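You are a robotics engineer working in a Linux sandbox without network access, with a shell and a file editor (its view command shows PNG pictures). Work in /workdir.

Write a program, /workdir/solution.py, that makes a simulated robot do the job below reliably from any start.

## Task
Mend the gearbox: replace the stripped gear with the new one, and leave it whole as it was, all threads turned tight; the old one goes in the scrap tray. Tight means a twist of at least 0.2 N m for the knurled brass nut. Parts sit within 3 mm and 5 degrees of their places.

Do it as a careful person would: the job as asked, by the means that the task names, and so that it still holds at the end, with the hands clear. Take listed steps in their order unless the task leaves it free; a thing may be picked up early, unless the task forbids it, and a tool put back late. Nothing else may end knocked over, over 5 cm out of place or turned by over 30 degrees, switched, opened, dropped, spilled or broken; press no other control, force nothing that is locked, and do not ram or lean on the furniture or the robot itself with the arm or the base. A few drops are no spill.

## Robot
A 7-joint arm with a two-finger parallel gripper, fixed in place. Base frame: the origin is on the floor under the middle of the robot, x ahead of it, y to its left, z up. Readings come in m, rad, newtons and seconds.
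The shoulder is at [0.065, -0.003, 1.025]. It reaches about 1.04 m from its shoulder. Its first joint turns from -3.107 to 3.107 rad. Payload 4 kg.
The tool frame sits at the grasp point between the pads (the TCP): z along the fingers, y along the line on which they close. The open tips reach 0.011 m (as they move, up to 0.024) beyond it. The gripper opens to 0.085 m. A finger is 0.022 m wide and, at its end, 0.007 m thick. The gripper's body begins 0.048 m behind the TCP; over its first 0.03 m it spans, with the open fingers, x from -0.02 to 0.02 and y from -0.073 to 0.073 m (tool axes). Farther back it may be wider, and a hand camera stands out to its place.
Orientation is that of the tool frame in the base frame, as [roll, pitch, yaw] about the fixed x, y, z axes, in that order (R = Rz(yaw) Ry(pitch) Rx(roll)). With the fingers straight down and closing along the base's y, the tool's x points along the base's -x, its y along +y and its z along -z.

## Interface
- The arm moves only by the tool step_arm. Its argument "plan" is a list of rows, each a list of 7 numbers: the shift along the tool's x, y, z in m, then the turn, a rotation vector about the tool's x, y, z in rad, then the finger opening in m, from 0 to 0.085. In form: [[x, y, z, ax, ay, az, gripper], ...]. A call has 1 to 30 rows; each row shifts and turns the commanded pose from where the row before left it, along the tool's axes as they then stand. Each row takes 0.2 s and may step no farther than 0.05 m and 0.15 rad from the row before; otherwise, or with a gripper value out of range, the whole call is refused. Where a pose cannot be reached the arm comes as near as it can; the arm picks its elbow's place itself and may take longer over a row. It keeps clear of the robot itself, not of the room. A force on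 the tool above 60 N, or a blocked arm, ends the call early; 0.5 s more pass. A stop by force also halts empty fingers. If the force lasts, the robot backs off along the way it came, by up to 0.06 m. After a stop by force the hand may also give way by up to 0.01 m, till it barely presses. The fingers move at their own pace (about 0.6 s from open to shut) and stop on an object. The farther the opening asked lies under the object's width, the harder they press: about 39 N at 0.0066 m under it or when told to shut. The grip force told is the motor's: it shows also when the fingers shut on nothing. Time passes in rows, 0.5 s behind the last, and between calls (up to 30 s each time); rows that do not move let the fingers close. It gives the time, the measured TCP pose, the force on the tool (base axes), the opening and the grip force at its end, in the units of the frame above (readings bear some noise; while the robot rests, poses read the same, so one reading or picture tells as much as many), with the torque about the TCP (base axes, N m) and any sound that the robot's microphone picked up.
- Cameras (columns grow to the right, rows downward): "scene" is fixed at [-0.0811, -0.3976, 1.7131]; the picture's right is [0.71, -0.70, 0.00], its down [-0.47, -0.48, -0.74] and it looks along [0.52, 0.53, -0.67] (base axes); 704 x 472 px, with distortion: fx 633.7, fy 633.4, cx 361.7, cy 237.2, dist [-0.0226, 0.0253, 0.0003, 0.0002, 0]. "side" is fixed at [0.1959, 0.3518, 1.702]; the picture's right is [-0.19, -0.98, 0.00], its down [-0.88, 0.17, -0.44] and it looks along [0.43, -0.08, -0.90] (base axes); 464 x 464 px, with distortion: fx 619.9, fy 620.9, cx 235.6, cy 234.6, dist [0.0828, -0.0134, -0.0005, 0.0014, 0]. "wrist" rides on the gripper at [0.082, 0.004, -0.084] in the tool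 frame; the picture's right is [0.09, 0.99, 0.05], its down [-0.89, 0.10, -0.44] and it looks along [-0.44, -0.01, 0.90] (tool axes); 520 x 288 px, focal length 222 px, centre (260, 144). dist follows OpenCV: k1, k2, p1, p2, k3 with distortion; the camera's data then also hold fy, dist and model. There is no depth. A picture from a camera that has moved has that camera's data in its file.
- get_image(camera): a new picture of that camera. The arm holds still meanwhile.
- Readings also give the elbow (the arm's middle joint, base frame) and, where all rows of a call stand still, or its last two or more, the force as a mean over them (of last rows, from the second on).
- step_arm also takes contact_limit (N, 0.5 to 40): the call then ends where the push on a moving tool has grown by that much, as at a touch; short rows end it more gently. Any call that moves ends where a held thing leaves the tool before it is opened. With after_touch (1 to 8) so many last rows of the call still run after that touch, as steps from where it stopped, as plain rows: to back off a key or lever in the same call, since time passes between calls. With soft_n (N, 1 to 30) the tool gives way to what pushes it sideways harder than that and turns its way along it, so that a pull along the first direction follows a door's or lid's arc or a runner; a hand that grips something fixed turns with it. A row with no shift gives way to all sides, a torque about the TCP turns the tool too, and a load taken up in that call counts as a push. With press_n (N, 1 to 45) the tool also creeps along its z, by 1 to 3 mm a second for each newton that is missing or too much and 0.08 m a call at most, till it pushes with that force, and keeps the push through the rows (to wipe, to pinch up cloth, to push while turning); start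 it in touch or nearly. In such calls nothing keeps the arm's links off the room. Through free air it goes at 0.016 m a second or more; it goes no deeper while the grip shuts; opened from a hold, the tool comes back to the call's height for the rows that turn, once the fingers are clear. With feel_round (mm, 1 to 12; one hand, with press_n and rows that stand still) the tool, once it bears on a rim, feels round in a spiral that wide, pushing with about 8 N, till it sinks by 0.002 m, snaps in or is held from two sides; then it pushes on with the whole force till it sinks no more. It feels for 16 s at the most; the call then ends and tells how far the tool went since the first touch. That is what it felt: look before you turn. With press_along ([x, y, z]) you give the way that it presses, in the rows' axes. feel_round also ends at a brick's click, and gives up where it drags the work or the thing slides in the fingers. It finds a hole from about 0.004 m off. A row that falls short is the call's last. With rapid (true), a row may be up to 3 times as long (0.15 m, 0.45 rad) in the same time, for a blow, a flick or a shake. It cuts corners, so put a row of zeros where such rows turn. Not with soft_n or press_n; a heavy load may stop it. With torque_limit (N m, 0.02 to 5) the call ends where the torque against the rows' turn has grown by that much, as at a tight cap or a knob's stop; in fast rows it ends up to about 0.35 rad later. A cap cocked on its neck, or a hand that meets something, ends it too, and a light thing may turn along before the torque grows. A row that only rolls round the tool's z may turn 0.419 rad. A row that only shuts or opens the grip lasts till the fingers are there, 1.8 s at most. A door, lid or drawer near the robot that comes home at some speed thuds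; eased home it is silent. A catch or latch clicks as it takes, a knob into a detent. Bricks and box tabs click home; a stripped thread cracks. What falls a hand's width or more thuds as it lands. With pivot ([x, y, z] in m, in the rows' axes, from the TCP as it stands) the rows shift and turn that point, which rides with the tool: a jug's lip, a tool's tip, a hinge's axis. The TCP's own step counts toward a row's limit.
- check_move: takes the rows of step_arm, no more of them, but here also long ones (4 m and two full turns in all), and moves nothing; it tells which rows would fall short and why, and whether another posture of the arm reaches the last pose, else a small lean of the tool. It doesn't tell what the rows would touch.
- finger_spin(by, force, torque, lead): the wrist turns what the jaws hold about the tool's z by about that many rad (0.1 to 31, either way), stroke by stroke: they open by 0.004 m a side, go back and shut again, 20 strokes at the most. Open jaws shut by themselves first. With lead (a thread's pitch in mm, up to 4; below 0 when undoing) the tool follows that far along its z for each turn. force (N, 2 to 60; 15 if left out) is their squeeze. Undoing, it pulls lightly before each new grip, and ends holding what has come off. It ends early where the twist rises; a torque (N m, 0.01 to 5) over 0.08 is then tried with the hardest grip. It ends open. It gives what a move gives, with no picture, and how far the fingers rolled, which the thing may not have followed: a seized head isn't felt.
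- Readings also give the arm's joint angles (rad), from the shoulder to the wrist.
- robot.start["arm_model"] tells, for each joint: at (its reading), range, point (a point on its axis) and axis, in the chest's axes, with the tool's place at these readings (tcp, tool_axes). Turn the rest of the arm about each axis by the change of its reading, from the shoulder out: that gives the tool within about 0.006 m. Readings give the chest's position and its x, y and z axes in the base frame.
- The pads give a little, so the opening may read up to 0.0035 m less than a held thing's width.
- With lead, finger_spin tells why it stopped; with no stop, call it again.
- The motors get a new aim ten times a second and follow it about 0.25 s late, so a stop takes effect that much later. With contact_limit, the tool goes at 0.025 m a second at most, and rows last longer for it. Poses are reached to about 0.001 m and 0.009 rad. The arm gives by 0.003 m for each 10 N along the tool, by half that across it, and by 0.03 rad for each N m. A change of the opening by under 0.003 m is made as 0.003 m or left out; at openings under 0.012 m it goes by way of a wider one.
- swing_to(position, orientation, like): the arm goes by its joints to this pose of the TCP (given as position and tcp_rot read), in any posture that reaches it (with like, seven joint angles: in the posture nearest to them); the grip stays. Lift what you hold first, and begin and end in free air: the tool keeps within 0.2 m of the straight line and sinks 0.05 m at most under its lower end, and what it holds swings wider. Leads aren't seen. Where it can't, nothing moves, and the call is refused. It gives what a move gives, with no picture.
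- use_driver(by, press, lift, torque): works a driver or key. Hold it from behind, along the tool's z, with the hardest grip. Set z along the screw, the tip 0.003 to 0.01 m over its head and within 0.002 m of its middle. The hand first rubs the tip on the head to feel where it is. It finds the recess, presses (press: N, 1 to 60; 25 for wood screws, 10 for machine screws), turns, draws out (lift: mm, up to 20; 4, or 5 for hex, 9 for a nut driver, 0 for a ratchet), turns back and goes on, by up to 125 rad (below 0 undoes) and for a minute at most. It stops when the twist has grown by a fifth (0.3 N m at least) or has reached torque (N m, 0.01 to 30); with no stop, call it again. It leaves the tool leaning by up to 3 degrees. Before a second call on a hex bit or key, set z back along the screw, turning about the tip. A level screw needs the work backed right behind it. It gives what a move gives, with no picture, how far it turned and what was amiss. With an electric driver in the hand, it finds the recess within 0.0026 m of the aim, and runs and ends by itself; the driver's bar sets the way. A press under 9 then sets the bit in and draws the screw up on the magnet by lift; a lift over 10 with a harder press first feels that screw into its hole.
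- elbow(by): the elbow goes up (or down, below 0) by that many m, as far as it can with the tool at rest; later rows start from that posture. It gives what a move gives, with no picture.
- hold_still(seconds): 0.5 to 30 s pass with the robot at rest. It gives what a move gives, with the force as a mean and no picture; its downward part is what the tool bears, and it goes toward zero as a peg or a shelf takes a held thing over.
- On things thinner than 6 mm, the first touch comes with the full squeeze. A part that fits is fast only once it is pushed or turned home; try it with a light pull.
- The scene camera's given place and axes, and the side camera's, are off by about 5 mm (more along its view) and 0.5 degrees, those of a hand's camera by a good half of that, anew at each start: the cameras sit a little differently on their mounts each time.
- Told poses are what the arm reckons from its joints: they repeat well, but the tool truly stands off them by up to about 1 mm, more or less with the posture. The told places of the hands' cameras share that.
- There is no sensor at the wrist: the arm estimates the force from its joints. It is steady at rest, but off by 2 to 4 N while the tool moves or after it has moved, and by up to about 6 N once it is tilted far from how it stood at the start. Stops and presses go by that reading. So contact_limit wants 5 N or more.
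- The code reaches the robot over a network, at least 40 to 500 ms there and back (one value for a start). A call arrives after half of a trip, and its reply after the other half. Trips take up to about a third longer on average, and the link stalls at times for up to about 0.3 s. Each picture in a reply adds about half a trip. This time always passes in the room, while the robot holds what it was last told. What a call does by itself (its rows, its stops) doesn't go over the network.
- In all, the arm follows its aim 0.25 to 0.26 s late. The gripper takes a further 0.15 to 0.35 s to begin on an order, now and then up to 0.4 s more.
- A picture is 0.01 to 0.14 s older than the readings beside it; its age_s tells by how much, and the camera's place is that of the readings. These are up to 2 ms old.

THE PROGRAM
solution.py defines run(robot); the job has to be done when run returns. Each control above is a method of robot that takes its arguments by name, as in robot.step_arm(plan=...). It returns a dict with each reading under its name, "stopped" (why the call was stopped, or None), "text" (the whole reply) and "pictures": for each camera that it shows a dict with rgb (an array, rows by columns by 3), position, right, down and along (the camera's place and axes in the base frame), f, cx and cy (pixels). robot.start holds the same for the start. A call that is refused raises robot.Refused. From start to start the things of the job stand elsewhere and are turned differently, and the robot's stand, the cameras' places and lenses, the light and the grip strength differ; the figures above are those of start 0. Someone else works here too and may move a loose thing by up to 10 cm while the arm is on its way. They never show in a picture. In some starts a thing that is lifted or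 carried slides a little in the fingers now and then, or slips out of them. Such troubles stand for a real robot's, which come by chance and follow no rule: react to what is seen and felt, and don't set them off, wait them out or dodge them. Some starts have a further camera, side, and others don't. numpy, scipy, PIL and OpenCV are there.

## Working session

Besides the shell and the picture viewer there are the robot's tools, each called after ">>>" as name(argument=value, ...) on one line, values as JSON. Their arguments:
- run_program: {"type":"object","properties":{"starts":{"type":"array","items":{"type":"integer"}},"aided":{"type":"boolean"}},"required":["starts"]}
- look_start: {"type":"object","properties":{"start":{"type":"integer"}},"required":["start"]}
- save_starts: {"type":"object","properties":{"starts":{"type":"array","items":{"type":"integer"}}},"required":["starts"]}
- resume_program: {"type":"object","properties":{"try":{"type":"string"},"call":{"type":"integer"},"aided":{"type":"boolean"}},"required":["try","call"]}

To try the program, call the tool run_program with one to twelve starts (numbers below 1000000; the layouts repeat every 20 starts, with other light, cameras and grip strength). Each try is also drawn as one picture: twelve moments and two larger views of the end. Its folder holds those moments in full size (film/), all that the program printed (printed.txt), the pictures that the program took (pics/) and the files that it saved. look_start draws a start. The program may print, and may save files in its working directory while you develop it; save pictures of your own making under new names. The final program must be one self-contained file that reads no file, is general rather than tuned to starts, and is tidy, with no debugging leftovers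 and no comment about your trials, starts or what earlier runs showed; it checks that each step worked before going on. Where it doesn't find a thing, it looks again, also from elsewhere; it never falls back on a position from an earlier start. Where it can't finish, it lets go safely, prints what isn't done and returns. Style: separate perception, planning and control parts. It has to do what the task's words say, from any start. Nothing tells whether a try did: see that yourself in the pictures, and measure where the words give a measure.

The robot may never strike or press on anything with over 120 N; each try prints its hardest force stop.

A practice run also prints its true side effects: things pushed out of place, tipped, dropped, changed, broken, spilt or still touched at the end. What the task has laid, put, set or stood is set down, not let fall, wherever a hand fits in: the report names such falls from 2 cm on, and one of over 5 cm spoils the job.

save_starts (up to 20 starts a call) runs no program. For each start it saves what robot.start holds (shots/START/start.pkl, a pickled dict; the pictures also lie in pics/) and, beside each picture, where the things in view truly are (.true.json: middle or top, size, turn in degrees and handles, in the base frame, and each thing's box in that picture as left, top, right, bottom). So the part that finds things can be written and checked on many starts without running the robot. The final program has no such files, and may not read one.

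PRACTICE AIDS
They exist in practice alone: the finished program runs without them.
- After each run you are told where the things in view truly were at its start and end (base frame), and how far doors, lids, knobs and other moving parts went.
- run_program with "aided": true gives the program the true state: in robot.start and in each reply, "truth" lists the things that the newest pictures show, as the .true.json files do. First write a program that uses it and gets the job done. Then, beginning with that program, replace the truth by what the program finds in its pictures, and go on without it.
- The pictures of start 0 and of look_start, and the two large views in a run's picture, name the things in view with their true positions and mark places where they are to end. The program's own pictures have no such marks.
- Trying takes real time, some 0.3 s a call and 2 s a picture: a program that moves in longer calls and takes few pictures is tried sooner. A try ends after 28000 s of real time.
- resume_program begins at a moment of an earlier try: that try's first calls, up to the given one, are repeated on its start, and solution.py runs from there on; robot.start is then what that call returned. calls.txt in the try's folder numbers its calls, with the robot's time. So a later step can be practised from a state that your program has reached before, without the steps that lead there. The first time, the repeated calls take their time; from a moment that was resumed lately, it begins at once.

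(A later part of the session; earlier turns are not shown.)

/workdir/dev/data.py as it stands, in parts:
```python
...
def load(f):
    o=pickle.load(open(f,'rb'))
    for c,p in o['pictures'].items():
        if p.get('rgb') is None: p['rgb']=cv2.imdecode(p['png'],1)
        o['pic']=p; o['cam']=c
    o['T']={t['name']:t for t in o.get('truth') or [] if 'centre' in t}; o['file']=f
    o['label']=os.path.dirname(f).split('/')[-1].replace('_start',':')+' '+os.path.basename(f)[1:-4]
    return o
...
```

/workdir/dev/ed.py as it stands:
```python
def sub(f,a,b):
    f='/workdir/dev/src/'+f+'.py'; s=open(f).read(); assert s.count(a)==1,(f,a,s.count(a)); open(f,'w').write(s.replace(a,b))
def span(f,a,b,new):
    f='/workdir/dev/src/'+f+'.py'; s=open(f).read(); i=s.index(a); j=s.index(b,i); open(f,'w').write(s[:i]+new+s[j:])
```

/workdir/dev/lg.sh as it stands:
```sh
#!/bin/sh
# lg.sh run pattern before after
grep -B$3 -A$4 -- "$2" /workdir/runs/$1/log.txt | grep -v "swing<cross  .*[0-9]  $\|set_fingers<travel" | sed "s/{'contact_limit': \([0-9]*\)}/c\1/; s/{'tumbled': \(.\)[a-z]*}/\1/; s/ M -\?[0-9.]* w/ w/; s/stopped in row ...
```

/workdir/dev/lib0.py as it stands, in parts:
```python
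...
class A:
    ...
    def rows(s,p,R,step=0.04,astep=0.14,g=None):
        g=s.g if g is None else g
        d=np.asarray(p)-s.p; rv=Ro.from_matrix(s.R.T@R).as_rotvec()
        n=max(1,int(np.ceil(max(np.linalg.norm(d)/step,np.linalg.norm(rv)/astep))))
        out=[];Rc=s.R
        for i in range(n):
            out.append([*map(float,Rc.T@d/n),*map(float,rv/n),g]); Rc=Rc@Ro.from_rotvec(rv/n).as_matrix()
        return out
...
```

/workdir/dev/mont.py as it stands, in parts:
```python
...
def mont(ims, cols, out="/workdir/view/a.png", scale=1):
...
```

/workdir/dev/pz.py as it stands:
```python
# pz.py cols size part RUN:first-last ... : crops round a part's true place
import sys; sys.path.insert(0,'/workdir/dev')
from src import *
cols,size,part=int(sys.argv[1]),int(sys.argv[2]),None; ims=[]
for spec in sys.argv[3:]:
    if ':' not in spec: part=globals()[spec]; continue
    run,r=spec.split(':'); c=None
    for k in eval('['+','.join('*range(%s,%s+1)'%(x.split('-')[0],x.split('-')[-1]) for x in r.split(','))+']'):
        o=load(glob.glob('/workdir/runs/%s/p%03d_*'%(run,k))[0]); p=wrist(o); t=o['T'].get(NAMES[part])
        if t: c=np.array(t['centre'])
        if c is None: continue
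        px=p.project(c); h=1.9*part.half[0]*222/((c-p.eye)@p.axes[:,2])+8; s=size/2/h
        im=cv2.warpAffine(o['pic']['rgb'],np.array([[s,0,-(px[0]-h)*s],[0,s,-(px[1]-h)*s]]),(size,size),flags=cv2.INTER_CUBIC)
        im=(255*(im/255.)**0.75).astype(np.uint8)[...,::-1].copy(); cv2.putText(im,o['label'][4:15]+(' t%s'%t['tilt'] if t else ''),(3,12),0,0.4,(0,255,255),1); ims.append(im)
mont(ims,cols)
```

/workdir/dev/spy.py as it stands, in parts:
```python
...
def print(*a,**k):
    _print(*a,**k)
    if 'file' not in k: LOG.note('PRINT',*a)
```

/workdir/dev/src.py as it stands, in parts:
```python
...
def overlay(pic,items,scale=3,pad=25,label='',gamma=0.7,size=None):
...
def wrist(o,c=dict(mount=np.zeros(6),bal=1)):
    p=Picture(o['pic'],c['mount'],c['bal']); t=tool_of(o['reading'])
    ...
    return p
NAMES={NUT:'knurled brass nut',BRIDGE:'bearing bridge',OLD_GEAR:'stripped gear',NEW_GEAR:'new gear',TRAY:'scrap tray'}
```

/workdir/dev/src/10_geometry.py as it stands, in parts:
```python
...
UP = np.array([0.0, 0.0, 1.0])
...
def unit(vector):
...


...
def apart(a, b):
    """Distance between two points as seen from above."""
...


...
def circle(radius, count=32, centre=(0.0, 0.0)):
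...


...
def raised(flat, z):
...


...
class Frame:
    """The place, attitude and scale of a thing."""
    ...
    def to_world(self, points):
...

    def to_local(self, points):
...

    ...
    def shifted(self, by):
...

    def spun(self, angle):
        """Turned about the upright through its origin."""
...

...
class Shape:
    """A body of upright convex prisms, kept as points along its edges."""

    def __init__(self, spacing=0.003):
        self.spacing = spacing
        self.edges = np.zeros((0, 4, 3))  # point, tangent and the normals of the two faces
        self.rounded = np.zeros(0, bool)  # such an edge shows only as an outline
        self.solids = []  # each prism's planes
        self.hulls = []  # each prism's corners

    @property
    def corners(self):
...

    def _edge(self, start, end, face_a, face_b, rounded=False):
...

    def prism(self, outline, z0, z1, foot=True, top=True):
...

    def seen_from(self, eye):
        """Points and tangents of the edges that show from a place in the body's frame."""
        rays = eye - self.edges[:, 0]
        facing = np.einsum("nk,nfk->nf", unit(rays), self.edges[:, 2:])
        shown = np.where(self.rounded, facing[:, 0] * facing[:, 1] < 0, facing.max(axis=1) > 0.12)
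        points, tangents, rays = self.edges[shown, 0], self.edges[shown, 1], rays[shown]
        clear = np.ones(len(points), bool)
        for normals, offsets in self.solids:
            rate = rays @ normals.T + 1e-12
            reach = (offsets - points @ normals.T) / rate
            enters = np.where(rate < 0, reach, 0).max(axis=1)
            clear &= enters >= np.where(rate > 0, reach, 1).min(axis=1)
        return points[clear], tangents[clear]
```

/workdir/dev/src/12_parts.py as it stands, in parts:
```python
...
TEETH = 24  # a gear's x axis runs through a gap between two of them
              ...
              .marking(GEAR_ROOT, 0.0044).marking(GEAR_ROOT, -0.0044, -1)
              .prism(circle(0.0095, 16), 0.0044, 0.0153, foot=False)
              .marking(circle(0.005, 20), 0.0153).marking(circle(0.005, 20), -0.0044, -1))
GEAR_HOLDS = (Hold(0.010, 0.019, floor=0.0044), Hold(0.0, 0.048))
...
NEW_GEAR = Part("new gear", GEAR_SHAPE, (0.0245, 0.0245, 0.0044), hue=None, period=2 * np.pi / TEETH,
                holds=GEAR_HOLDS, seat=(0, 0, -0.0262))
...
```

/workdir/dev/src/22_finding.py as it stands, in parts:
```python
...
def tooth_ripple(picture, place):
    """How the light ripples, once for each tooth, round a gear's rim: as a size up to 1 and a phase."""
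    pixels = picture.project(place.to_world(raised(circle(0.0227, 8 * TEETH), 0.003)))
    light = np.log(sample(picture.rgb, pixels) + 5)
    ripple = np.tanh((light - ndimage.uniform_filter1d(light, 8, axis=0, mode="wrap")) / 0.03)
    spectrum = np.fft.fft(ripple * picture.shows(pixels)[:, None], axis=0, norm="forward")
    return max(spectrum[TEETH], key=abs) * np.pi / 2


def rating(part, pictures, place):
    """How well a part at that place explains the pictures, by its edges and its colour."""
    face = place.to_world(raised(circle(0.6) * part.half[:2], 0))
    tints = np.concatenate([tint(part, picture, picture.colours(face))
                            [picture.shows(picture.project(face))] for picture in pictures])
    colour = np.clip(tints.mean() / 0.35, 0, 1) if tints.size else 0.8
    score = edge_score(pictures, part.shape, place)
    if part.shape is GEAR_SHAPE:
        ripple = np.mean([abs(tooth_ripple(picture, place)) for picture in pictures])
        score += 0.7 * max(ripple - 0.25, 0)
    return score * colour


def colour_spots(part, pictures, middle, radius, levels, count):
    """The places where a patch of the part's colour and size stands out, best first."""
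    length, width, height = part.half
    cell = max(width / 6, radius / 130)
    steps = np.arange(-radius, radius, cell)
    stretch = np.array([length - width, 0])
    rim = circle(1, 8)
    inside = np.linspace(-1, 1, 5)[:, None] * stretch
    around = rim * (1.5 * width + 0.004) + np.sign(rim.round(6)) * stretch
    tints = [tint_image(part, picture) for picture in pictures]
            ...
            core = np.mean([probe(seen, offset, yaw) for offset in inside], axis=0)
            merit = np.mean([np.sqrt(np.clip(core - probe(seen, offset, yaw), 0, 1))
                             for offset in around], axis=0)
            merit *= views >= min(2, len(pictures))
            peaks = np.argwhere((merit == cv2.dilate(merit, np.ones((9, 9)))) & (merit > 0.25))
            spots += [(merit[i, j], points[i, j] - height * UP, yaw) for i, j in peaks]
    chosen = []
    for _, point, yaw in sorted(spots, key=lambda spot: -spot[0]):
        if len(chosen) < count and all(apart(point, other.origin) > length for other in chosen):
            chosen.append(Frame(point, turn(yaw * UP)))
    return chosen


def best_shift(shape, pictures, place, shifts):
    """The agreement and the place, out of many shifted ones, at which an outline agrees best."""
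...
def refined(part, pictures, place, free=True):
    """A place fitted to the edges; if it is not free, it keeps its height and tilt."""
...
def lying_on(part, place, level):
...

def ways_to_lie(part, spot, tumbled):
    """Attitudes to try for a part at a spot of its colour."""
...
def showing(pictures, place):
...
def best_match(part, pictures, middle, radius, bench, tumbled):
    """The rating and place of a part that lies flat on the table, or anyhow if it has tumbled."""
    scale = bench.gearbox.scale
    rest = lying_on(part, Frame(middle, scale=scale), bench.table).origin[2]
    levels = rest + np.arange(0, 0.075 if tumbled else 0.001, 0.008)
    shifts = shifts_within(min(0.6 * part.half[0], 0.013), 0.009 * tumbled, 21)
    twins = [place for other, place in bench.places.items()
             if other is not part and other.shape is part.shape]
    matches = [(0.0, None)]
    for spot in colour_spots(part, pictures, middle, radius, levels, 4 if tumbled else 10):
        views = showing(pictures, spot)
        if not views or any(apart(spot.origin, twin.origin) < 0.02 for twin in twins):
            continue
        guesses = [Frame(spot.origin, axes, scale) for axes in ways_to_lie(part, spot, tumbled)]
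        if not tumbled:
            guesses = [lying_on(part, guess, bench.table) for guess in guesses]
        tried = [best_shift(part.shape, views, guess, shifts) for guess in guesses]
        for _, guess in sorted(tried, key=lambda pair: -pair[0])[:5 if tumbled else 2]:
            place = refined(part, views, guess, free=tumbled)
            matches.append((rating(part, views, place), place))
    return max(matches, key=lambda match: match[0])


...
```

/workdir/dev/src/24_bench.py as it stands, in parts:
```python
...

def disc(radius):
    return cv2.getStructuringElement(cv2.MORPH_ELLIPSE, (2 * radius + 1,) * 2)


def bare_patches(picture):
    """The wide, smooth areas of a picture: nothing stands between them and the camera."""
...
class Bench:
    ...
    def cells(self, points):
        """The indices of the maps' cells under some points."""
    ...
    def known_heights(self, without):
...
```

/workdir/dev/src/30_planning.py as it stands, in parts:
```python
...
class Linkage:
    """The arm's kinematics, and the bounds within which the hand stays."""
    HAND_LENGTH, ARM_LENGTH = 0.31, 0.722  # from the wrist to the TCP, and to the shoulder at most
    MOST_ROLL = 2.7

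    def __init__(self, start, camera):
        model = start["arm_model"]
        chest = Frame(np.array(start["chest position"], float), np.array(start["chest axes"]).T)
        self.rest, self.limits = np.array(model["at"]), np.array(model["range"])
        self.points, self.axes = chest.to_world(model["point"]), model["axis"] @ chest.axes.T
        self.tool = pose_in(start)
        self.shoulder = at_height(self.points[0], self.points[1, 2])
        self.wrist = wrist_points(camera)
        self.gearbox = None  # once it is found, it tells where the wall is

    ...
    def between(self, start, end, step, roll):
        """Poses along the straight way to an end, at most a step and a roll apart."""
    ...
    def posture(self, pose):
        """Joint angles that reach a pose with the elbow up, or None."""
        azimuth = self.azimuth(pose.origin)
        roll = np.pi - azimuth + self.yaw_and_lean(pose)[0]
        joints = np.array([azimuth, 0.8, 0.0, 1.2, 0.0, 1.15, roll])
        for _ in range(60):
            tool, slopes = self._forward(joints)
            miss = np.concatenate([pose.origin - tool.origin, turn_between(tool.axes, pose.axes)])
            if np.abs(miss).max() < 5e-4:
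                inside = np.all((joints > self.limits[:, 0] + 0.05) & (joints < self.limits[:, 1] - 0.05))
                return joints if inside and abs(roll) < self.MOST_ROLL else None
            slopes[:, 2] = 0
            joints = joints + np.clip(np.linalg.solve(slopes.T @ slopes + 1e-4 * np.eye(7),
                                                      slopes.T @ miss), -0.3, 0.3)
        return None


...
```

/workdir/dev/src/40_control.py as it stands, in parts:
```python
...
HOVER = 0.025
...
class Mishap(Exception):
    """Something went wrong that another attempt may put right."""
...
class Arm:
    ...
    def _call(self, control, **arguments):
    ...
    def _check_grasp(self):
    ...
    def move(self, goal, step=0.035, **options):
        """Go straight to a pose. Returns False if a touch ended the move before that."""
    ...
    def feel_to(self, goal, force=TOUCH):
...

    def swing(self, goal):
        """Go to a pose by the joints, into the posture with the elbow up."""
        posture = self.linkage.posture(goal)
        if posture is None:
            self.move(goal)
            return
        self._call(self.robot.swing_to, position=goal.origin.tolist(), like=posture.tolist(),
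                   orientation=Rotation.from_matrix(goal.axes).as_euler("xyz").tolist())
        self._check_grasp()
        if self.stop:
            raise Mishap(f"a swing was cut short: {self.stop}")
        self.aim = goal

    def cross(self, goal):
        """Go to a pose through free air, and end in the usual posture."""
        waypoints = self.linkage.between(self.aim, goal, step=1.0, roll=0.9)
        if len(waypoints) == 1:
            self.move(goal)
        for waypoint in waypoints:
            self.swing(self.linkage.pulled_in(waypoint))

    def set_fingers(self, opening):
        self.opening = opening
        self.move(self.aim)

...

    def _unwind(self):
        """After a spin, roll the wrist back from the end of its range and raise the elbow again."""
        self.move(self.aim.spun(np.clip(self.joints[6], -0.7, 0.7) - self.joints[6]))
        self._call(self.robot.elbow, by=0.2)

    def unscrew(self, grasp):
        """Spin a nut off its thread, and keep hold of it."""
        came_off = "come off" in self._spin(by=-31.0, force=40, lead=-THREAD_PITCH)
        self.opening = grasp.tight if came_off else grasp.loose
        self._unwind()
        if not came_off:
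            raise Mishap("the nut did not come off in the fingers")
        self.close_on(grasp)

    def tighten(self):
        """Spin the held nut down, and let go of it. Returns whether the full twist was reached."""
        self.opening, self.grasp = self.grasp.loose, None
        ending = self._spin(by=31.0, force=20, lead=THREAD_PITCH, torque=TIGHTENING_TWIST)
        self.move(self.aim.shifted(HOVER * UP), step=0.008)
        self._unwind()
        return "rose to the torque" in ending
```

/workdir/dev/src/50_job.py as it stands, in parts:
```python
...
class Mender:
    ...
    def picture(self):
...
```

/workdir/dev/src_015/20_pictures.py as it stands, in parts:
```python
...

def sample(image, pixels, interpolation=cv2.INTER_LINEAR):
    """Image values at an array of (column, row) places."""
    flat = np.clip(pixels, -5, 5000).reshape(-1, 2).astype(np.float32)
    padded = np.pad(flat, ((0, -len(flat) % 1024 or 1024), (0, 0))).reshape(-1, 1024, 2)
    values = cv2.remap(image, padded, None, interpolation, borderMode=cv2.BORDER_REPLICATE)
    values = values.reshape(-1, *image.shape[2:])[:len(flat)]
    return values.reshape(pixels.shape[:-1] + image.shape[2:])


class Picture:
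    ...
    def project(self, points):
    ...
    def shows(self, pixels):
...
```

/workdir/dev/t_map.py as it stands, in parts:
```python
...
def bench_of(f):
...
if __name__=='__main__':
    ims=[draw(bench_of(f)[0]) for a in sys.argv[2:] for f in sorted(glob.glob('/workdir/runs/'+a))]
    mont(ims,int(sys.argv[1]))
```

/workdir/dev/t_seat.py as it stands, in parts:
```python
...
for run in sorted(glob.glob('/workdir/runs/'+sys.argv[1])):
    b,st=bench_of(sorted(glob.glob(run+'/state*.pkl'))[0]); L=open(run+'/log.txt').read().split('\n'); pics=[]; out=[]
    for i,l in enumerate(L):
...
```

View /workdir/view/a.png

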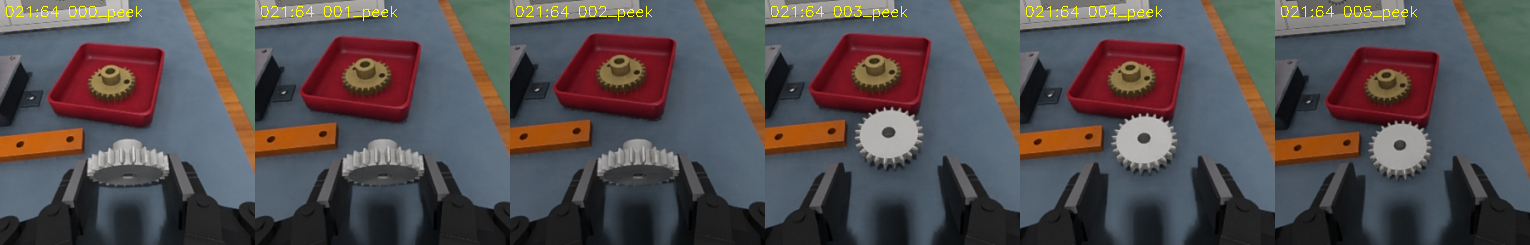

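```bash
cd /workdir/dev; cp -r src src_020; python3 - <<'E'
from ed import *
span('40_control','    def swing(self, goal):','    def set_fingers','''    def swing(self, goal):
        """Go to a pose by the joints, into the posture with the elbow up; failing that, by rows."""
        posture = self.linkage.posture(goal)
        with suppress(Mishap):
            if posture is not None:
                self._call(self.robot.swing_to, position=goal.origin.tolist(), like=posture.tolist(),
                           orientation=Rotation.from_matrix(goal.axes).as_euler("xyz").tolist())
                self.aim = self.pose if self.stop else goal
        self._check_grasp()
        if self.stop:
            raise Mishap(f"a swing was cut short: {self.stop}")
        if self.aim is not goal:
            self.move(goal)

    def cross(self, goal):
        """Go straight to a pose through free air, in stages that each end with the elbow up."""
        for stage in map(self.linkage.pulled_in, self.linkage.between(self.aim, goal, 1.0, roll=0.9)):
            self.move(stage)
            self.swing(stage)

''')
span('40_control','    def _unwind(self):','    def unscrew','''    def _unwind(self, lift):
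        """After a spin, lift the hand, roll it back from the end of its range and raise the elbow."""
        self.feel_to(self.aim.shifted(lift * UP), force=25)
        self.move(self.pose.spun(np.clip(self.joints[6], -0.7, 0.7) - self.joints[6]))
        self._call(self.robot.elbow, by=0.2)

''')
sub('40_control','''        self._unwind()
        if not came_off''','''        self._unwind(lift=0.01)
        if not came_off''')
sub('40_control','''        self.move(self.aim.shifted(HOVER * UP), step=0.008)
        self._unwind()
''','''        self._unwind(lift=HOVER)
''')
sub('30_planning','''                inside = np.all((joints > self.limits[:, 0] + 0.05) & (joints < self.limits[:, 1] - 0.05))
''','''                inside = np.all((joints > self.limits[:, 0]) & (joints < self.limits[:, 1]))
''')
sub('30_planning','''        self.rest, self.limits = np.array(model["at"]), np.array(model["range"])
''','''        self.rest, self.limits = np.array(model["at"]), np.array(model["range"]) + [0.05, -0.05]
        self.limits[5, 0] = self.LEAST_BEND
''')
sub('30_planning','''    MOST_ROLL = 2.7
''','''    MOST_ROLL, LEAST_BEND = 2.7, 0.45  # of the wrist, which would flip over if it came straight
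''')
E
cd ..; python3 - <<'E'
import pickle,glob,numpy as np
Q=[]
for f in sorted(glob.glob('runs/0[12][056]*/p*.pkl')):
    d=pickle.load(open(f,'rb')); r=d['reading']; Q.append((r['joint angles'][5],f,r['position'],r['tcp_rot']))
for q in sorted(Q)[:14]: print(q)
E
cat > dev/t_tumble.py <<'E'
import sys; sys.path.insert(0,'/workdir/dev')
from t_map import *
import re
from multiprocessing import Pool
P={p.name:p for p in NAMES}; jobs=[]
for run in sorted(glob.glob('/workdir/runs/'+sys.argv[1])):
    S=sorted(glob.glob(run+'/state*.pkl')); L=open(run+'/log.txt').read().split('\n'); pics=[]; fresh=True
    for l in L:
        if ' PIC ' in l:
            if not fresh or not('look_at' in l or 'survey' in l): pics=[]
            fresh='look_at' in l or 'survey' in l; pics.append(int(l.split()[2])); call=int(l.split()[0])
        elif l.startswith('  #'): fresh=False
        m=re.match(r"  # best_match (.*?) \{'tumbled': True\}",l)
        st=[s for s in S if m and int(s[-7:-4])<call]
        if m and st: jobs.append((run,st[-1],m.group(1),list(pics)))
def job(j):
    run,sf,name,pics=j; b,st=bench_of(sf); part=P[name]
    O=[load(glob.glob(run+'/p%03d_*'%k)[0]) for k in pics]; V=[wrist(o,st) for o in O]
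    T=[o['T'][NAMES[part]] for o in O if NAMES[part] in o['T']]
    if len(V)>3: mid,rad=b.gearbox.origin,0.5
    else:
        d=V[0].axes@[-0.15,-0.3,1]; mid,rad=V[0].eye+d*(b.table+0.01-V[0].eye[2])/d[2],0.16
    t=time.process_time(); f=best_match(part,V,mid,rad,b,False); s,p=best_match(part,V,mid,rad,b,True); t=time.process_time()-t
    def d(p):
        if p is None: return 'none'
        c=p.to_world([0,0,(part.shape.corners[:,2].min()+part.shape.corners[:,2].max())/2])
        return '%s t%3.0f'%('%4.0f'%(1e3*np.linalg.norm(c-T[-1]['centre'])) if T else (c*1e3).round(),np.degrees(p.tilt))
    return '%s %d+%d %s true t%s | F %.2f %s | T %.2f %s %.0fs'%(run[14:].replace('_start',':'),pics[0],len(pics),name[:4],T[-1]['tilt'] if T else '-',f[0],d(f[1]),s,d(p),t)
if len(sys.argv)>2: jobs=[j for j in jobs if re.search(sys.argv[2],j[2])]
with Pool(4) as pool: print('\n'.join(pool.map(job,jobs,1)))
E
nproc; python3 dev/t_tumble.py '020*' gear
```

```text
(0.223, 'runs/020_start64/p063_take.pkl', [0.589, 0.1596, 0.8002], [-2.981, 0.515, -2.295])
(0.227, 'runs/020_start67/p064_shift_of_load.pkl', [0.4384, 0.1867, 0.7745], [2.969, -0.171, 0.672])
(0.234, 'runs/020_start64/p067_take.pkl', [0.5894, 0.1589, 0.8003], [-2.977, 0.515, -2.264])
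(0.243, 'runs/020_start22/p026_shift_of_load.pkl', [0.4491, 0.2237, 0.7716], [3.142, -0.344, 1.292])
(0.319, 'runs/020_start67/p063_take.pkl', [0.4386, 0.1867, 0.7995], [2.969, -0.169, 0.655])
(0.328, 'runs/020_start22/p025_take.pkl', [0.4485, 0.2238, 0.7966], [-3.14, -0.344, 1.292])
(0.333, 'runs/020_start66/p084_shift_of_load.pkl', [0.5695, 0.1512, 0.7681], [2.948, -0.513, 1.343])
(0.353, 'runs/020_start65/p087_take.pkl', [0.9042, 0.2336, 0.8523], [3.069, -0.785, 0.52])
(0.356, 'runs/020_start65/p123_take.pkl', [0.9045, 0.2327, 0.8534], [3.077, -0.787, 0.515])
(0.358, 'runs/020_start65/p111_take.pkl', [0.904, 0.2334, 0.8536], [3.075, -0.785, 0.516])
(0.36, 'runs/020_start65/p107_take.pkl', [0.9051, 0.2332, 0.8522], [3.067, -0.784, 0.52])
(0.361, 'runs/020_start65/p115_take.pkl', [0.9043, 0.233, 0.8519], [3.084, -0.785, 0.505])
(0.365, 'runs/020_start65/p091_take.pkl', [0.9051, 0.2327, 0.8517], [3.077, -0.784, 0.515])
(0.365, 'runs/020_start65/p099_take.pkl', [0.9049, 0.2329, 0.8527], [3.077, -0.784, 0.51])
2
020:22 41+3 new  true t- | F 0.69 [445. 136. 754.] t180 | T 0.72 [445. 136. 754.] t179 6s
020:22 44+3 new  true t- | F 0.63 [444. 136. 754.] t180 | T 0.63 [444. 137. 754.] t179 7s
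020:22 49+3 new  true t- | F 0.22 [533. -62. 754.] t180 | T 0.38 [468.  86. 769.] t 89 5s
020:22 52+3 new  true t- | F 0.21 [478.  95. 754.] t  0 | T 0.52 [468.  86. 769.] t 91 7s
020:22 55+3 new  true t- | F 0.15 [531. -70. 754.] t  0 | T 0.46 [468.  86. 769.] t 91 6s
020:22 58+9 new  true t- | F 0.21 [ 879. -152.  754.] t180 | T 0.46 [ 948. -264.  827.] t 38 5s
020:22 67+9 new  true t- | F 0.16 [ 612. -269.  754.] t180 | T 0.31 [1015. -232.  750.] t113 8s
020:49 26+3 stri true t- | F 0.63 [642.  73. 752.] t180 | T 0.64 [642.  74. 752.] t178 5s
020:49 29+3 stri true t- | F 0.69 [642.  73. 752.] t180 | T 0.69 [642.  74. 752.] t179 6s
020:49 37+3 stri true t180 | F 0.55    5 t180 | T 0.73    1 t179 7s
020:49 90+3 stri true t180 | F 0.52    5 t180 | T 0.75    4 t160 7s
020:60 46+3 new  true t24 | F 0.21   15 t  0 | T 0.55    0 t 26 7s
020:60 49+3 new  true t0 | F 0.37    1 t  0 | T 0.33  101 t 67 6s
020:60 52+3 new  true t0 | F 0.98    1 t  0 | T 0.98    1 t  2 6s
020:60 55+3 new  true t0 | F 1.04    1 t  0 | T 1.02    1 t  0 6s
020:61 28+3 stri true t90 | F 0.33  158 t  0 | T 0.39  174 t 60 6s
020:61 31+3 stri true t90 | F 0.33  156 t  0 | T 0.46    8 t 89 7s
020:61 34+3 stri true t90 | F 0.33  157 t  0 | T 0.46  159 t 59 7s
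020:61 37+9 stri true t90 | F 0.27  349 t  0 | T 0.42    2 t 89 16s
020:61 46+9 stri true t90 | F 0.27  155 t  0 | T 0.47  620 t144 13s
020:62 30+2 stri true t0 | F 0.67    5 t  0 | T 0.94    1 t  0 5s
020:64 26+3 stri true t0 | F 1.07    1 t  0 | T 1.05    2 t  1 7s
020:64 29+3 stri true t0 | F 1.13    1 t  0 | T 1.14    2 t  0 7s
020:64 37+3 stri true t0 | F 0.76    5 t180 | T 1.03    1 t  0 7s
020:64 44+3 new  true t144 | F 0.21  102 t180 | T 0.71    1 t144 7s
020:64 47+3 new  true t144 | F 0.26    6 t180 | T 0.65    1 t144 6s
020:64 52+3 new  true t180 | F 0.62    1 t180 | T 0.64    1 t179 7s
020:64 57+3 new  true t144 | F 0.30    6 t180 | T 0.62    1 t143 7s
020:64 60+3 new  true t144 | F 0.35    6 t180 | T 0.59    3 t148 6s
020:64 64+3 new  true t144 | F 0.36    6 t180 | T 0.60    3 t148 7s
020:66 27+2 stri true t0 | F 0.67    3 t  0 | T 1.01    1 t  0 5s
020:66 37+3 new  true t144 | F 0.14    4 t180 | T 0.71    2 t144 7s
020:66 40+3 new  true t144 | F 0.26    4 t180 | T 0.68    2 t143 6s
020:66 45+3 new  true t0 | F 1.04    2 t  0 | T 1.03    2 t  0 7s
020:66 50+3 new  true t13 | F 0.35    4 t180 | T 0.93    2 t 12 6s
020:66 53+3 new  true t13 | F 0.27    4 t180 | T 0.91    3 t 11 7s
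020:66 94+2 stri true t0 | F 0.64    3 t  0 | T 0.96    2 t  1 5s
020:67 36+2 new  true t0 | F 0.27  199 t180 | T 0.59  211 t150 5s
020:69 26+3 stri true t0 | F 0.85    5 t  0 | T 1.06    2 t  0 7s
020:69 41+3 new  true t0 | F 0.96    0 t  0 | T 0.95    1 t  1 4s
```

```bash
cd /workdir/dev; python3 - <<'E'
from ed import *
sub('30_planning','2.7, 0.45','2.7, 0.3')
sub('10_geometry','''    def seen_from(self, eye):''','''    def ribbed_band(self, outline, z0, z1):
        """A band of teeth, whose borders and ribs show only to an eye that faces it squarely."""
        low, high = raised(outline, z0), raised(outline, z1)
        for k, wall in enumerate(unit(raised(outline, 0)) * self.GRAZING / 0.75):
            for start, end in ((low[k], high[k]), (low[k - 1], low[k]), (high[k - 1], high[k])):
                self._edge(start, end, wall, wall)
        return self

    def seen_from(self, eye):''')
sub('10_geometry','facing.max(axis=1) > 0.12)','facing.max(axis=1) > self.GRAZING)')
sub('10_geometry','''kept as points along its edges."""
''','''kept as points along its edges."""
    GRAZING = 0.12  # the flattest angle at which a face shows
''')
sub('12_parts','''              .prism(circle(0.0095, 16), 0.0044, 0.0153, foot=False)
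''','''              .ribbed_band(circle(0.023, 36), -0.0044, 0.0044)
              .prism(circle(0.0095, 16), 0.0044, 0.0153, foot=False)
''')
sub('22_finding','''def colour_spots(part, pictures, middle, radius, levels, count):
    """The places where a patch of the part's colour and size stands out, best first."""''','''def colour_spots(part, pictures, middle, radius, levels, count, possible=lambda point: True):
    """The possible places where a patch of the part's colour and size stands out, best first."""''')
sub('22_finding','''        if len(chosen) < count and all(apart(point, other.origin) > length for other in chosen):
''','''        if (len(chosen) < count and possible(point)
                and all(apart(point, other.origin) > length for other in chosen)):
''')
span('22_finding','    twins = [','    return max(matches','''    ground = cv2.dilate(bench.known_heights(part), disc(round(part.half[1] / bench.CELL)))
    likes = [place.origin for other, place in bench.places.items()
             if other is not part and (other.shape is part.shape or other.hue == part.hue)]

    def possible(point):
        """A part doesn't float, as those on the leaflet seem to, nor lie within one of its likes."""
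        return (point[2] < ground[bench.cells(point)] + min(part.half[0], 0.03) + 0.006
                and all(np.linalg.norm(point - like) > 0.018 for like in likes))

    matches = [(0.0, None)]
    for spot in colour_spots(part, pictures, middle, radius, levels, 5 if tumbled else 10, possible):
        views = showing(pictures, spot)
        guesses = [Frame(spot.origin, axes, scale) for axes in ways_to_lie(part, spot, tumbled) if views]
        if not tumbled:
            guesses = [lying_on(part, guess, bench.table) for guess in guesses]
        tried = [best_shift(part.shape, views, guess, shifts) for guess in guesses]
        for _, guess in sorted(tried, key=lambda pair: -pair[0])[:5 if tumbled else 2]:
            place = refined(part, views, guess, free=tumbled)
            matches.append((rating(part, views, place) * possible(place.origin), place))
''')
sub('24_bench','''def disc(radius):
    return cv2.getStructuringElement(cv2.MORPH_ELLIPSE, (2 * radius + 1,) * 2)


''','')
sub('20_pictures','''def sample(''','''def disc(radius):
    return cv2.getStructuringElement(cv2.MORPH_ELLIPSE, (2 * radius + 1,) * 2)


def sample(''')
E
cd ..; sed -i 's/Pool(4)/Pool(2)/' dev/t_tumble.py; python3 dev/t_tumble.py '020*' gear
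```

```text
020:22 41+3 new  true t- | F 0.69 [445. 136. 754.] t180 | T 0.72 [445. 136. 754.] t179 11s
020:22 44+3 new  true t- | F 0.63 [444. 136. 754.] t180 | T 0.63 [444. 137. 754.] t179 11s
020:22 49+3 new  true t- | F 0.18 [533. -62. 754.] t180 | T 0.37 [468.  86. 768.] t 88 9s
020:22 52+3 new  true t- | F 0.21 [478.  95. 754.] t  0 | T 0.40 [468.  86. 769.] t 89 11s
020:22 55+3 new  true t- | F 0.15 [531. -70. 754.] t  0 | T 0.37 [468.  86. 769.] t 88 9s
020:22 58+9 new  true t- | F 0.18 [ 854. -259.  754.] t180 | T 0.28 [ 988. -216.  769.] t 93 12s
020:22 67+9 new  true t- | F 0.15 [1019.  163.  754.] t  0 | T 0.20 [ 616. -286.  754.] t 86 12s
020:49 26+3 stri true t- | F 0.63 [642.  73. 752.] t180 | T 0.64 [642.  74. 752.] t178 8s
020:49 29+3 stri true t- | F 0.69 [642.  73. 752.] t180 | T 0.69 [642.  74. 752.] t179 9s
020:49 37+3 stri true t180 | F 0.55    5 t180 | T 0.73    1 t179 12s
020:49 90+3 stri true t180 | F 0.52    5 t180 | T 0.75    4 t160 12s
020:60 46+3 new  true t24 | F 0.20   15 t  0 | T 0.30   19 t149 10s
020:60 49+3 new  true t0 | F 0.37    1 t  0 | T 0.41   10 t  4 10s
020:60 52+3 new  true t0 | F 0.98    1 t  0 | T 0.98    1 t  2 10s
020:60 55+3 new  true t0 | F 1.04    1 t  0 | T 1.02    1 t  0 10s
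020:61 28+3 stri true t90 | F 0.17   55 t180 | T 0.30   18 t114 10s
020:61 31+3 stri true t90 | F 0.16   57 t180 | T 0.27   36 t140 11s
020:61 34+3 stri true t90 | F 0.15   49 t  0 | T 0.26   29 t140 11s
020:61 37+9 stri true t90 | F 0.27  349 t  0 | T 0.27    7 t172 25s
020:61 46+9 stri true t90 | F 0.18  331 t180 | T 0.34    2 t 89 22s
020:62 30+2 stri true t0 | F 0.67    5 t  0 | T 0.94    1 t  0 6s
020:64 26+3 stri true t0 | F 1.07    1 t  0 | T 1.05    2 t  1 10s
020:64 29+3 stri true t0 | F 1.13    1 t  0 | T 1.14    2 t  0 12s
020:64 37+3 stri true t0 | F 0.76    5 t180 | T 1.03    1 t  0 12s
020:64 44+3 new  true t144 | F 0.21  102 t180 | T 0.59    1 t144 10s
020:64 47+3 new  true t144 | F 0.26    6 t180 | T 0.60    1 t143 10s
020:64 52+3 new  true t180 | F 0.62    1 t180 | T 0.64    1 t179 9s
020:64 57+3 new  true t144 | F 0.30    6 t180 | T 0.62    1 t143 10s
020:64 60+3 new  true t144 | F 0.35    6 t180 | T 0.59    3 t148 9s
020:64 64+3 new  true t144 | F 0.36    6 t180 | T 0.60    3 t148 10s
020:66 27+2 stri true t0 | F 0.67    3 t  0 | T 1.01    1 t  0 7s
020:66 37+3 new  true t144 | F 0.14    4 t180 | T 0.58    2 t143 10s
020:66 40+3 new  true t144 | F 0.26    4 t180 | T 0.63    2 t143 10s
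020:66 45+3 new  true t0 | F 1.04    2 t  0 | T 1.03    2 t  0 10s
020:66 50+3 new  true t13 | F 0.35    4 t180 | T 0.93    2 t 12 10s
020:66 53+3 new  true t13 | F 0.27    4 t180 | T 0.91    3 t 11 11s
020:66 94+2 stri true t0 | F 0.64    3 t  0 | T 0.96    2 t  1 8s
020:67 36+2 new  true t0 | F 0.23  199 t180 | T 0.34  244 t 88 8s
020:69 26+3 stri true t0 | F 0.85    5 t  0 | T 1.06    2 t  0 13s
020:69 41+3 new  true t0 | F 0.96    0 t  0 | T 0.95    1 t  1 8s
```

```bash
cd /workdir/dev; cp src_020/12_parts.py src/; python3 - <<'E'
from ed import *
span('10_geometry','    def ribbed_band','    def seen_from','')
sub('10_geometry','facing.max(axis=1) > self.GRAZING)','facing.max(axis=1) > 0.12)')
sub('10_geometry','''    GRAZING = 0.12  # the flattest angle at which a face shows
''','')
span('22_finding','    pixels = picture.project(place.to_world(raised(circle(0.0227','def rating','''    rim, view = circle(0.0227, 8 * TEETH), unit(place.to_local(picture.eye))
    facing = (unit(rim) @ view[:2] > 0.3) | (abs(view[2]) > 0.5)
    pixels = picture.project(place.to_world(raised(rim, 0.003 * np.clip(2 * view[2], -1, 1))))
    light = np.log(sample(picture.rgb, pixels) + 5)
    ripple = np.tanh((light - ndimage.uniform_filter1d(light, 8, axis=0, mode="wrap")) / 0.03)
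    spectrum = np.fft.fft(ripple * (picture.shows(pixels) & facing)[:, None], axis=0) / facing.sum()
    return max(spectrum[TEETH], key=abs) * np.pi / 2


''')
E
cd ..; python3 dev/t_tumble.py '020*' gear
```

```text
020:22 41+3 new  true t- | F 0.99 [445. 136. 754.] t180 | T 1.01 [445. 136. 754.] t179 9s
020:22 44+3 new  true t- | F 1.01 [444. 136. 754.] t180 | T 1.03 [444. 137. 754.] t179 9s
020:22 49+3 new  true t- | F 0.23 [533. -62. 754.] t180 | T 0.43 [468.  86. 769.] t 89 8s
020:22 52+3 new  true t- | F 0.21 [478.  95. 754.] t  0 | T 0.66 [468.  86. 769.] t 91 9s
020:22 55+3 new  true t- | F 0.15 [500. 169. 754.] t180 | T 0.63 [468.  86. 769.] t 91 8s
020:22 58+9 new  true t- | F 0.20 [ 879. -152.  754.] t180 | T 0.37 [ 984. -216.  770.] t 88 12s
020:22 67+9 new  true t- | F 0.16 [1023. -284.  754.] t  0 | T 0.31 [1015. -232.  750.] t113 14s
020:49 26+3 stri true t- | F 1.01 [642.  73. 752.] t180 | T 1.04 [642.  74. 752.] t178 8s
020:49 29+3 stri true t- | F 1.07 [642.  73. 752.] t180 | T 1.09 [642.  74. 752.] t179 9s
020:49 37+3 stri true t180 | F 0.57    5 t180 | T 1.06    1 t179 10s
020:49 90+3 stri true t180 | F 0.62    5 t180 | T 1.09    1 t179 9s
020:60 46+3 new  true t24 | F 0.21   15 t  0 | T 0.61    0 t 26 8s
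020:60 49+3 new  true t0 | F 0.37    1 t  0 | T 0.41   10 t  4 8s
020:60 52+3 new  true t0 | F 0.98    1 t  0 | T 0.98    1 t  2 9s
020:60 55+3 new  true t0 | F 1.04    1 t  0 | T 1.02    1 t  0 9s
020:61 28+3 stri true t90 | F 0.17   55 t180 | T 0.31   19 t115 10s
020:61 31+3 stri true t90 | F 0.16   57 t180 | T 0.46    8 t 89 11s
020:61 34+3 stri true t90 | F 0.15   49 t  0 | T 0.33  183 t 62 10s
020:61 37+9 stri true t90 | F 0.27  349 t  0 | T 0.45    2 t 89 22s
020:61 46+9 stri true t90 | F 0.18  331 t180 | T 0.48    2 t 90 19s
020:62 30+2 stri true t0 | F 0.67    5 t  0 | T 0.94    1 t  0 6s
020:64 26+3 stri true t0 | F 1.07    1 t  0 | T 1.05    2 t  1 8s
020:64 29+3 stri true t0 | F 1.13    1 t  0 | T 1.14    2 t  0 9s
020:64 37+3 stri true t0 | F 0.58    5 t  0 | T 1.03    1 t  0 10s
020:64 44+3 new  true t144 | F 0.20  102 t180 | T 0.77    1 t144 8s
020:64 47+3 new  true t144 | F 0.20    6 t180 | T 0.98    1 t144 8s
020:64 52+3 new  true t180 | F 1.00    1 t180 | T 1.01    1 t179 8s
020:64 57+3 new  true t144 | F 0.31    6 t180 | T 0.96    1 t143 10s
020:64 60+3 new  true t144 | F 0.37    6 t180 | T 0.97    1 t144 8s
020:64 64+3 new  true t144 | F 0.35    6 t180 | T 0.94    1 t143 9s
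020:66 27+2 stri true t0 | F 0.67    3 t  0 | T 1.01    1 t  0 7s
020:66 37+3 new  true t144 | F 0.14    4 t180 | T 0.81    2 t144 9s
020:66 40+3 new  true t144 | F 0.23    4 t180 | T 1.02    2 t143 9s
020:66 45+3 new  true t0 | F 1.04    2 t  0 | T 1.03    2 t  0 9s
020:66 50+3 new  true t13 | F 0.38    4 t180 | T 0.93    2 t 12 8s
020:66 53+3 new  true t13 | F 0.24    5 t  0 | T 0.91    3 t 11 9s
020:66 94+2 stri true t0 | F 0.64    3 t  0 | T 0.96    2 t  1 7s
020:67 36+2 new  true t0 | F 0.27  199 t180 | T 0.57  211 t150 7s
020:69 26+3 stri true t0 | F 0.85    5 t  0 | T 1.06    2 t  0 10s
020:69 41+3 new  true t0 | F 0.96    0 t  0 | T 0.95    1 t  1 7s
```

```bash
cd /workdir; dev/lg.sh 020_start60 "FORCED DROP new" 2 80 170 | grep "#" | head -20;  python3 dev/pz.py 6 250 NEW_GEAR 020_start60:46-54 020_start66:50-52
```

```text
  # FORCED DROP new gear ['cross','travel','thread_on','fit']
  # PRINT Trying again: the new gear is not between the pads.
  # best_match new gear F (0.1981,'[392.1 261.0 753.9 y7 t180]') 0.2s
  # best_match new gear T (0.5716,'[621.9 131.9 753.0 y-0 t25]') 2.3s
  # best_match new gear F (0.3801,'[658.5 68.1 743.0 y-5 t0]') 0.3s
  # best_match new gear T (0.4123,'[658.3 61.2 735.3 y-5 t4]') 2.8s
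  # best_match new gear F (0.9782,'[659.2 67.5 743.0 y-5 t0]') 0.4s
  # best_match new gear T (0.9818,'[659.2 67.2 742.8 y-5 t2]') 2.4s
  # best_match new gear F (1.0365,'[659.5 67.4 743.0 y-5 t0]') 0.3s
  # best_match new gear T (1.0189,'[659.6 67.3 742.6 y-5 t0]') 2.4s
  # grasp new gear  ('[659.5 67.4 772.7 y91 t180]','G[-0.0 0.0 29.6 y96 t180]') 0.1s
  # tracked new gear  [659.9 67.3 743.0 y-5 t0] 0.0s
  # shift_in_hand new gear  0.0004 0.0s
  # seating  [554.8 302.5 803.8 y98 t180] 0.0s
  # shift_in_hand new gear  0.0001 0.0s
```

View /workdir/view/a.png

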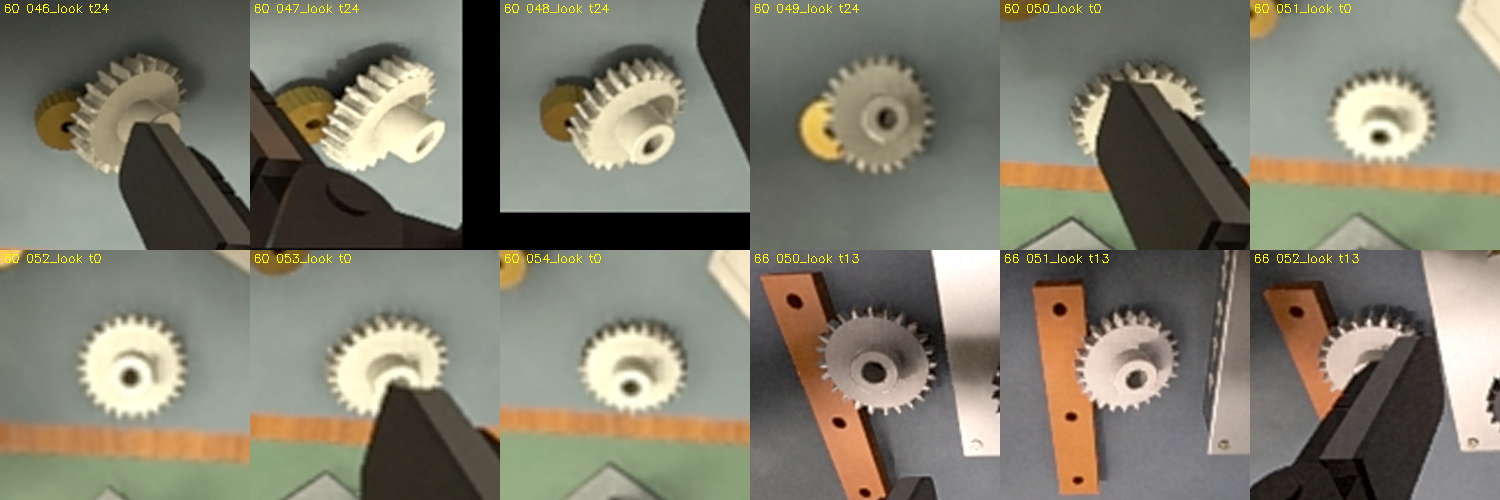

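```bash
cd /workdir; python3 dev/t_tumble.py '020*' 'nut|bridge' | grep -v "020:65 \(9.\|1..\)+"; cat > /tmp/t.py <<'E'
import sys; sys.path.insert(0,'/workdir/dev')
from t_map import *
run='020_start67'; S=sorted(glob.glob('/workdir/runs/'+run+'/state*.pkl'))
b,st=bench_of(S[3]); V=[wrist(load(glob.glob('/workdir/runs/%s/p%03d_*'%(run,k))[0]),st) for k in (36,37)]
d=V[0].axes@[-0.15,-0.3,1]; mid,rad=V[0].eye+d*(b.table+0.01-V[0].eye[2])/d[2],0.16
s,p=best_match(NEW_GEAR,V,mid,rad,b,True); print(s,p.origin,b.table,len(showing(V,p)))
mont([overlay(v,[(NEW_GEAR.shape,p)],size=300) for v in V],2)
E
python3 /tmp/t.py
```

```text
020:22 19+3 bear true t180 | F 0.81    1 t  0 | T 0.82    1 t  0 27s
020:22 22+3 bear true t180 | F 0.84    0 t  0 | T 0.88    1 t  2 28s
020:49 56+3 bear true t- | F 0.91 [487. 260. 747.] t  0 | T 0.92 [486. 260. 746.] t  1 20s
020:49 68+3 bras true t- | F 0.76 [634.  55. 749.] t180 | T 0.77 [635.  55. 748.] t178 9s
020:49 71+3 bras true t- | F 0.78 [634.  55. 749.] t180 | T 0.78 [634.  55. 749.] t179 8s
020:49 76+3 bras true t90 | F 0.30    7 t  0 | T 0.58    1 t 90 9s
020:60 19+3 bear true t15 | F 0.42   15 t  0 | T 0.91    1 t 15 20s
020:60 22+3 bear true t15 | F 0.40   12 t  0 | T 0.86    1 t 15 23s
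020:60 27+3 bear true t0 | F 0.90    1 t  0 | T 0.90    0 t  1 22s
020:62 43+3 bear true t0 | F 0.90    1 t  0 | T 0.90    1 t  1 20s
020:62 46+3 bear true t0 | F 0.83    1 t  0 | T 0.85    2 t  2 23s
020:63 16+3 bras true t0 | F 0.83    1 t  0 | T 0.84    2 t  3 10s
020:63 41+3 bear true t171 | F 0.29   22 t  0 | T 0.91    1 t 10 24s
020:63 44+3 bear true t171 | F 0.26   22 t  0 | T 0.89    1 t 10 23s
020:63 56+3 bras true t0 | F 0.84    2 t  0 | T 0.85    2 t  3 8s
020:63 61+3 bras true t180 | F 0.73    1 t180 | T 0.73    1 t179 9s
020:63 64+3 bras true t180 | F 0.68    1 t180 | T 0.70    1 t178 9s
020:63 69+3 bras true t0 | F 0.87    1 t  0 | T 0.88    1 t  4 10s
020:65 19+3 bear true t0 | F 0.91    2 t  0 | T 0.91    2 t  1 18s
020:65 37+3 bear true t0 | F 0.91    2 t  0 | T 0.91    1 t  1 23s
020:65 42+3 bear true t0 | F 0.93    2 t  0 | T 0.93    2 t  1 25s
020:65 45+3 bear true t0 | F 0.90    2 t  0 | T 0.91    2 t  2 19s
020:65 57+3 bras true t90 | F 0.16  164 t  0 | T 0.37  192 t 59 10s
020:65 60+3 bras true t90 | F 0.17  179 t  0 | T 0.42  361 t139 11s
020:65 63+3 bras true t90 | F 0.16  141 t  0 | T 0.41  153 t127 11s
020:65 66+9 bras true t90 | F 0.26  458 t180 | T 0.58  158 t121 16s
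020:65 75+9 bras true t90 | F 0.31    4 t  0 | T 0.53  160 t110 13s
020:65 84+3 bras true t90 | F 0.43    5 t  0 | T 0.44   13 t  7 10s
020:65 88+3 bras true t90 | F 0.51    5 t  0 | T 0.50    6 t  6 10s
020:66 72+3 bras true t180 | F 0.76    2 t180 | T 0.77    1 t179 10s
020:66 75+3 bras true t180 | F 0.70    2 t180 | T 0.71    1 t178 10s
020:66 80+3 bras true t40 | F 0.32    1 t  0 | T 0.62  187 t151 8s
020:67 19+3 bear true t0 | F 0.72    1 t  0 | T 0.78    2 t  3 18s
020:67 48+3 bear true t0 | F 0.74    2 t  0 | T 0.79    2 t  1 21s
020:67 60+3 bras true t40 | F 0.32    3 t  0 | T 0.62    2 t 40 10s
020:68 16+3 bras true t180 | F 0.74    1 t180 | T 0.75    1 t178 8s
020:68 19+3 bras true t180 | F 0.73    1 t180 | T 0.73    1 t179 9s
020:68 23+3 bear true t180 | F 0.15 1082 t  0 | T 0.49 1015 t106 21s
020:68 26+3 bear true t180 | F 0.24 1122 t  0 | T 0.44 1109 t 95 17s
020:68 29+3 bear true t180 | F 0.24 1130 t  0 | T 0.43 1009 t 97 21s
020:68 32+9 bear true t180 | F 0.37 1293 t  0 | T 0.77 1181 t 63 34s
020:68 41+9 bear true t180 | F 0.32 1331 t  0 | T 0.46 1267 t 92 33s
020:69 53+3 bear true t0 | F 0.84    1 t  0 | T 0.86    1 t  0 20s
0.5744467247959704 [ 0.43 -0.07  0.76] 0.7455483057644401 2
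```

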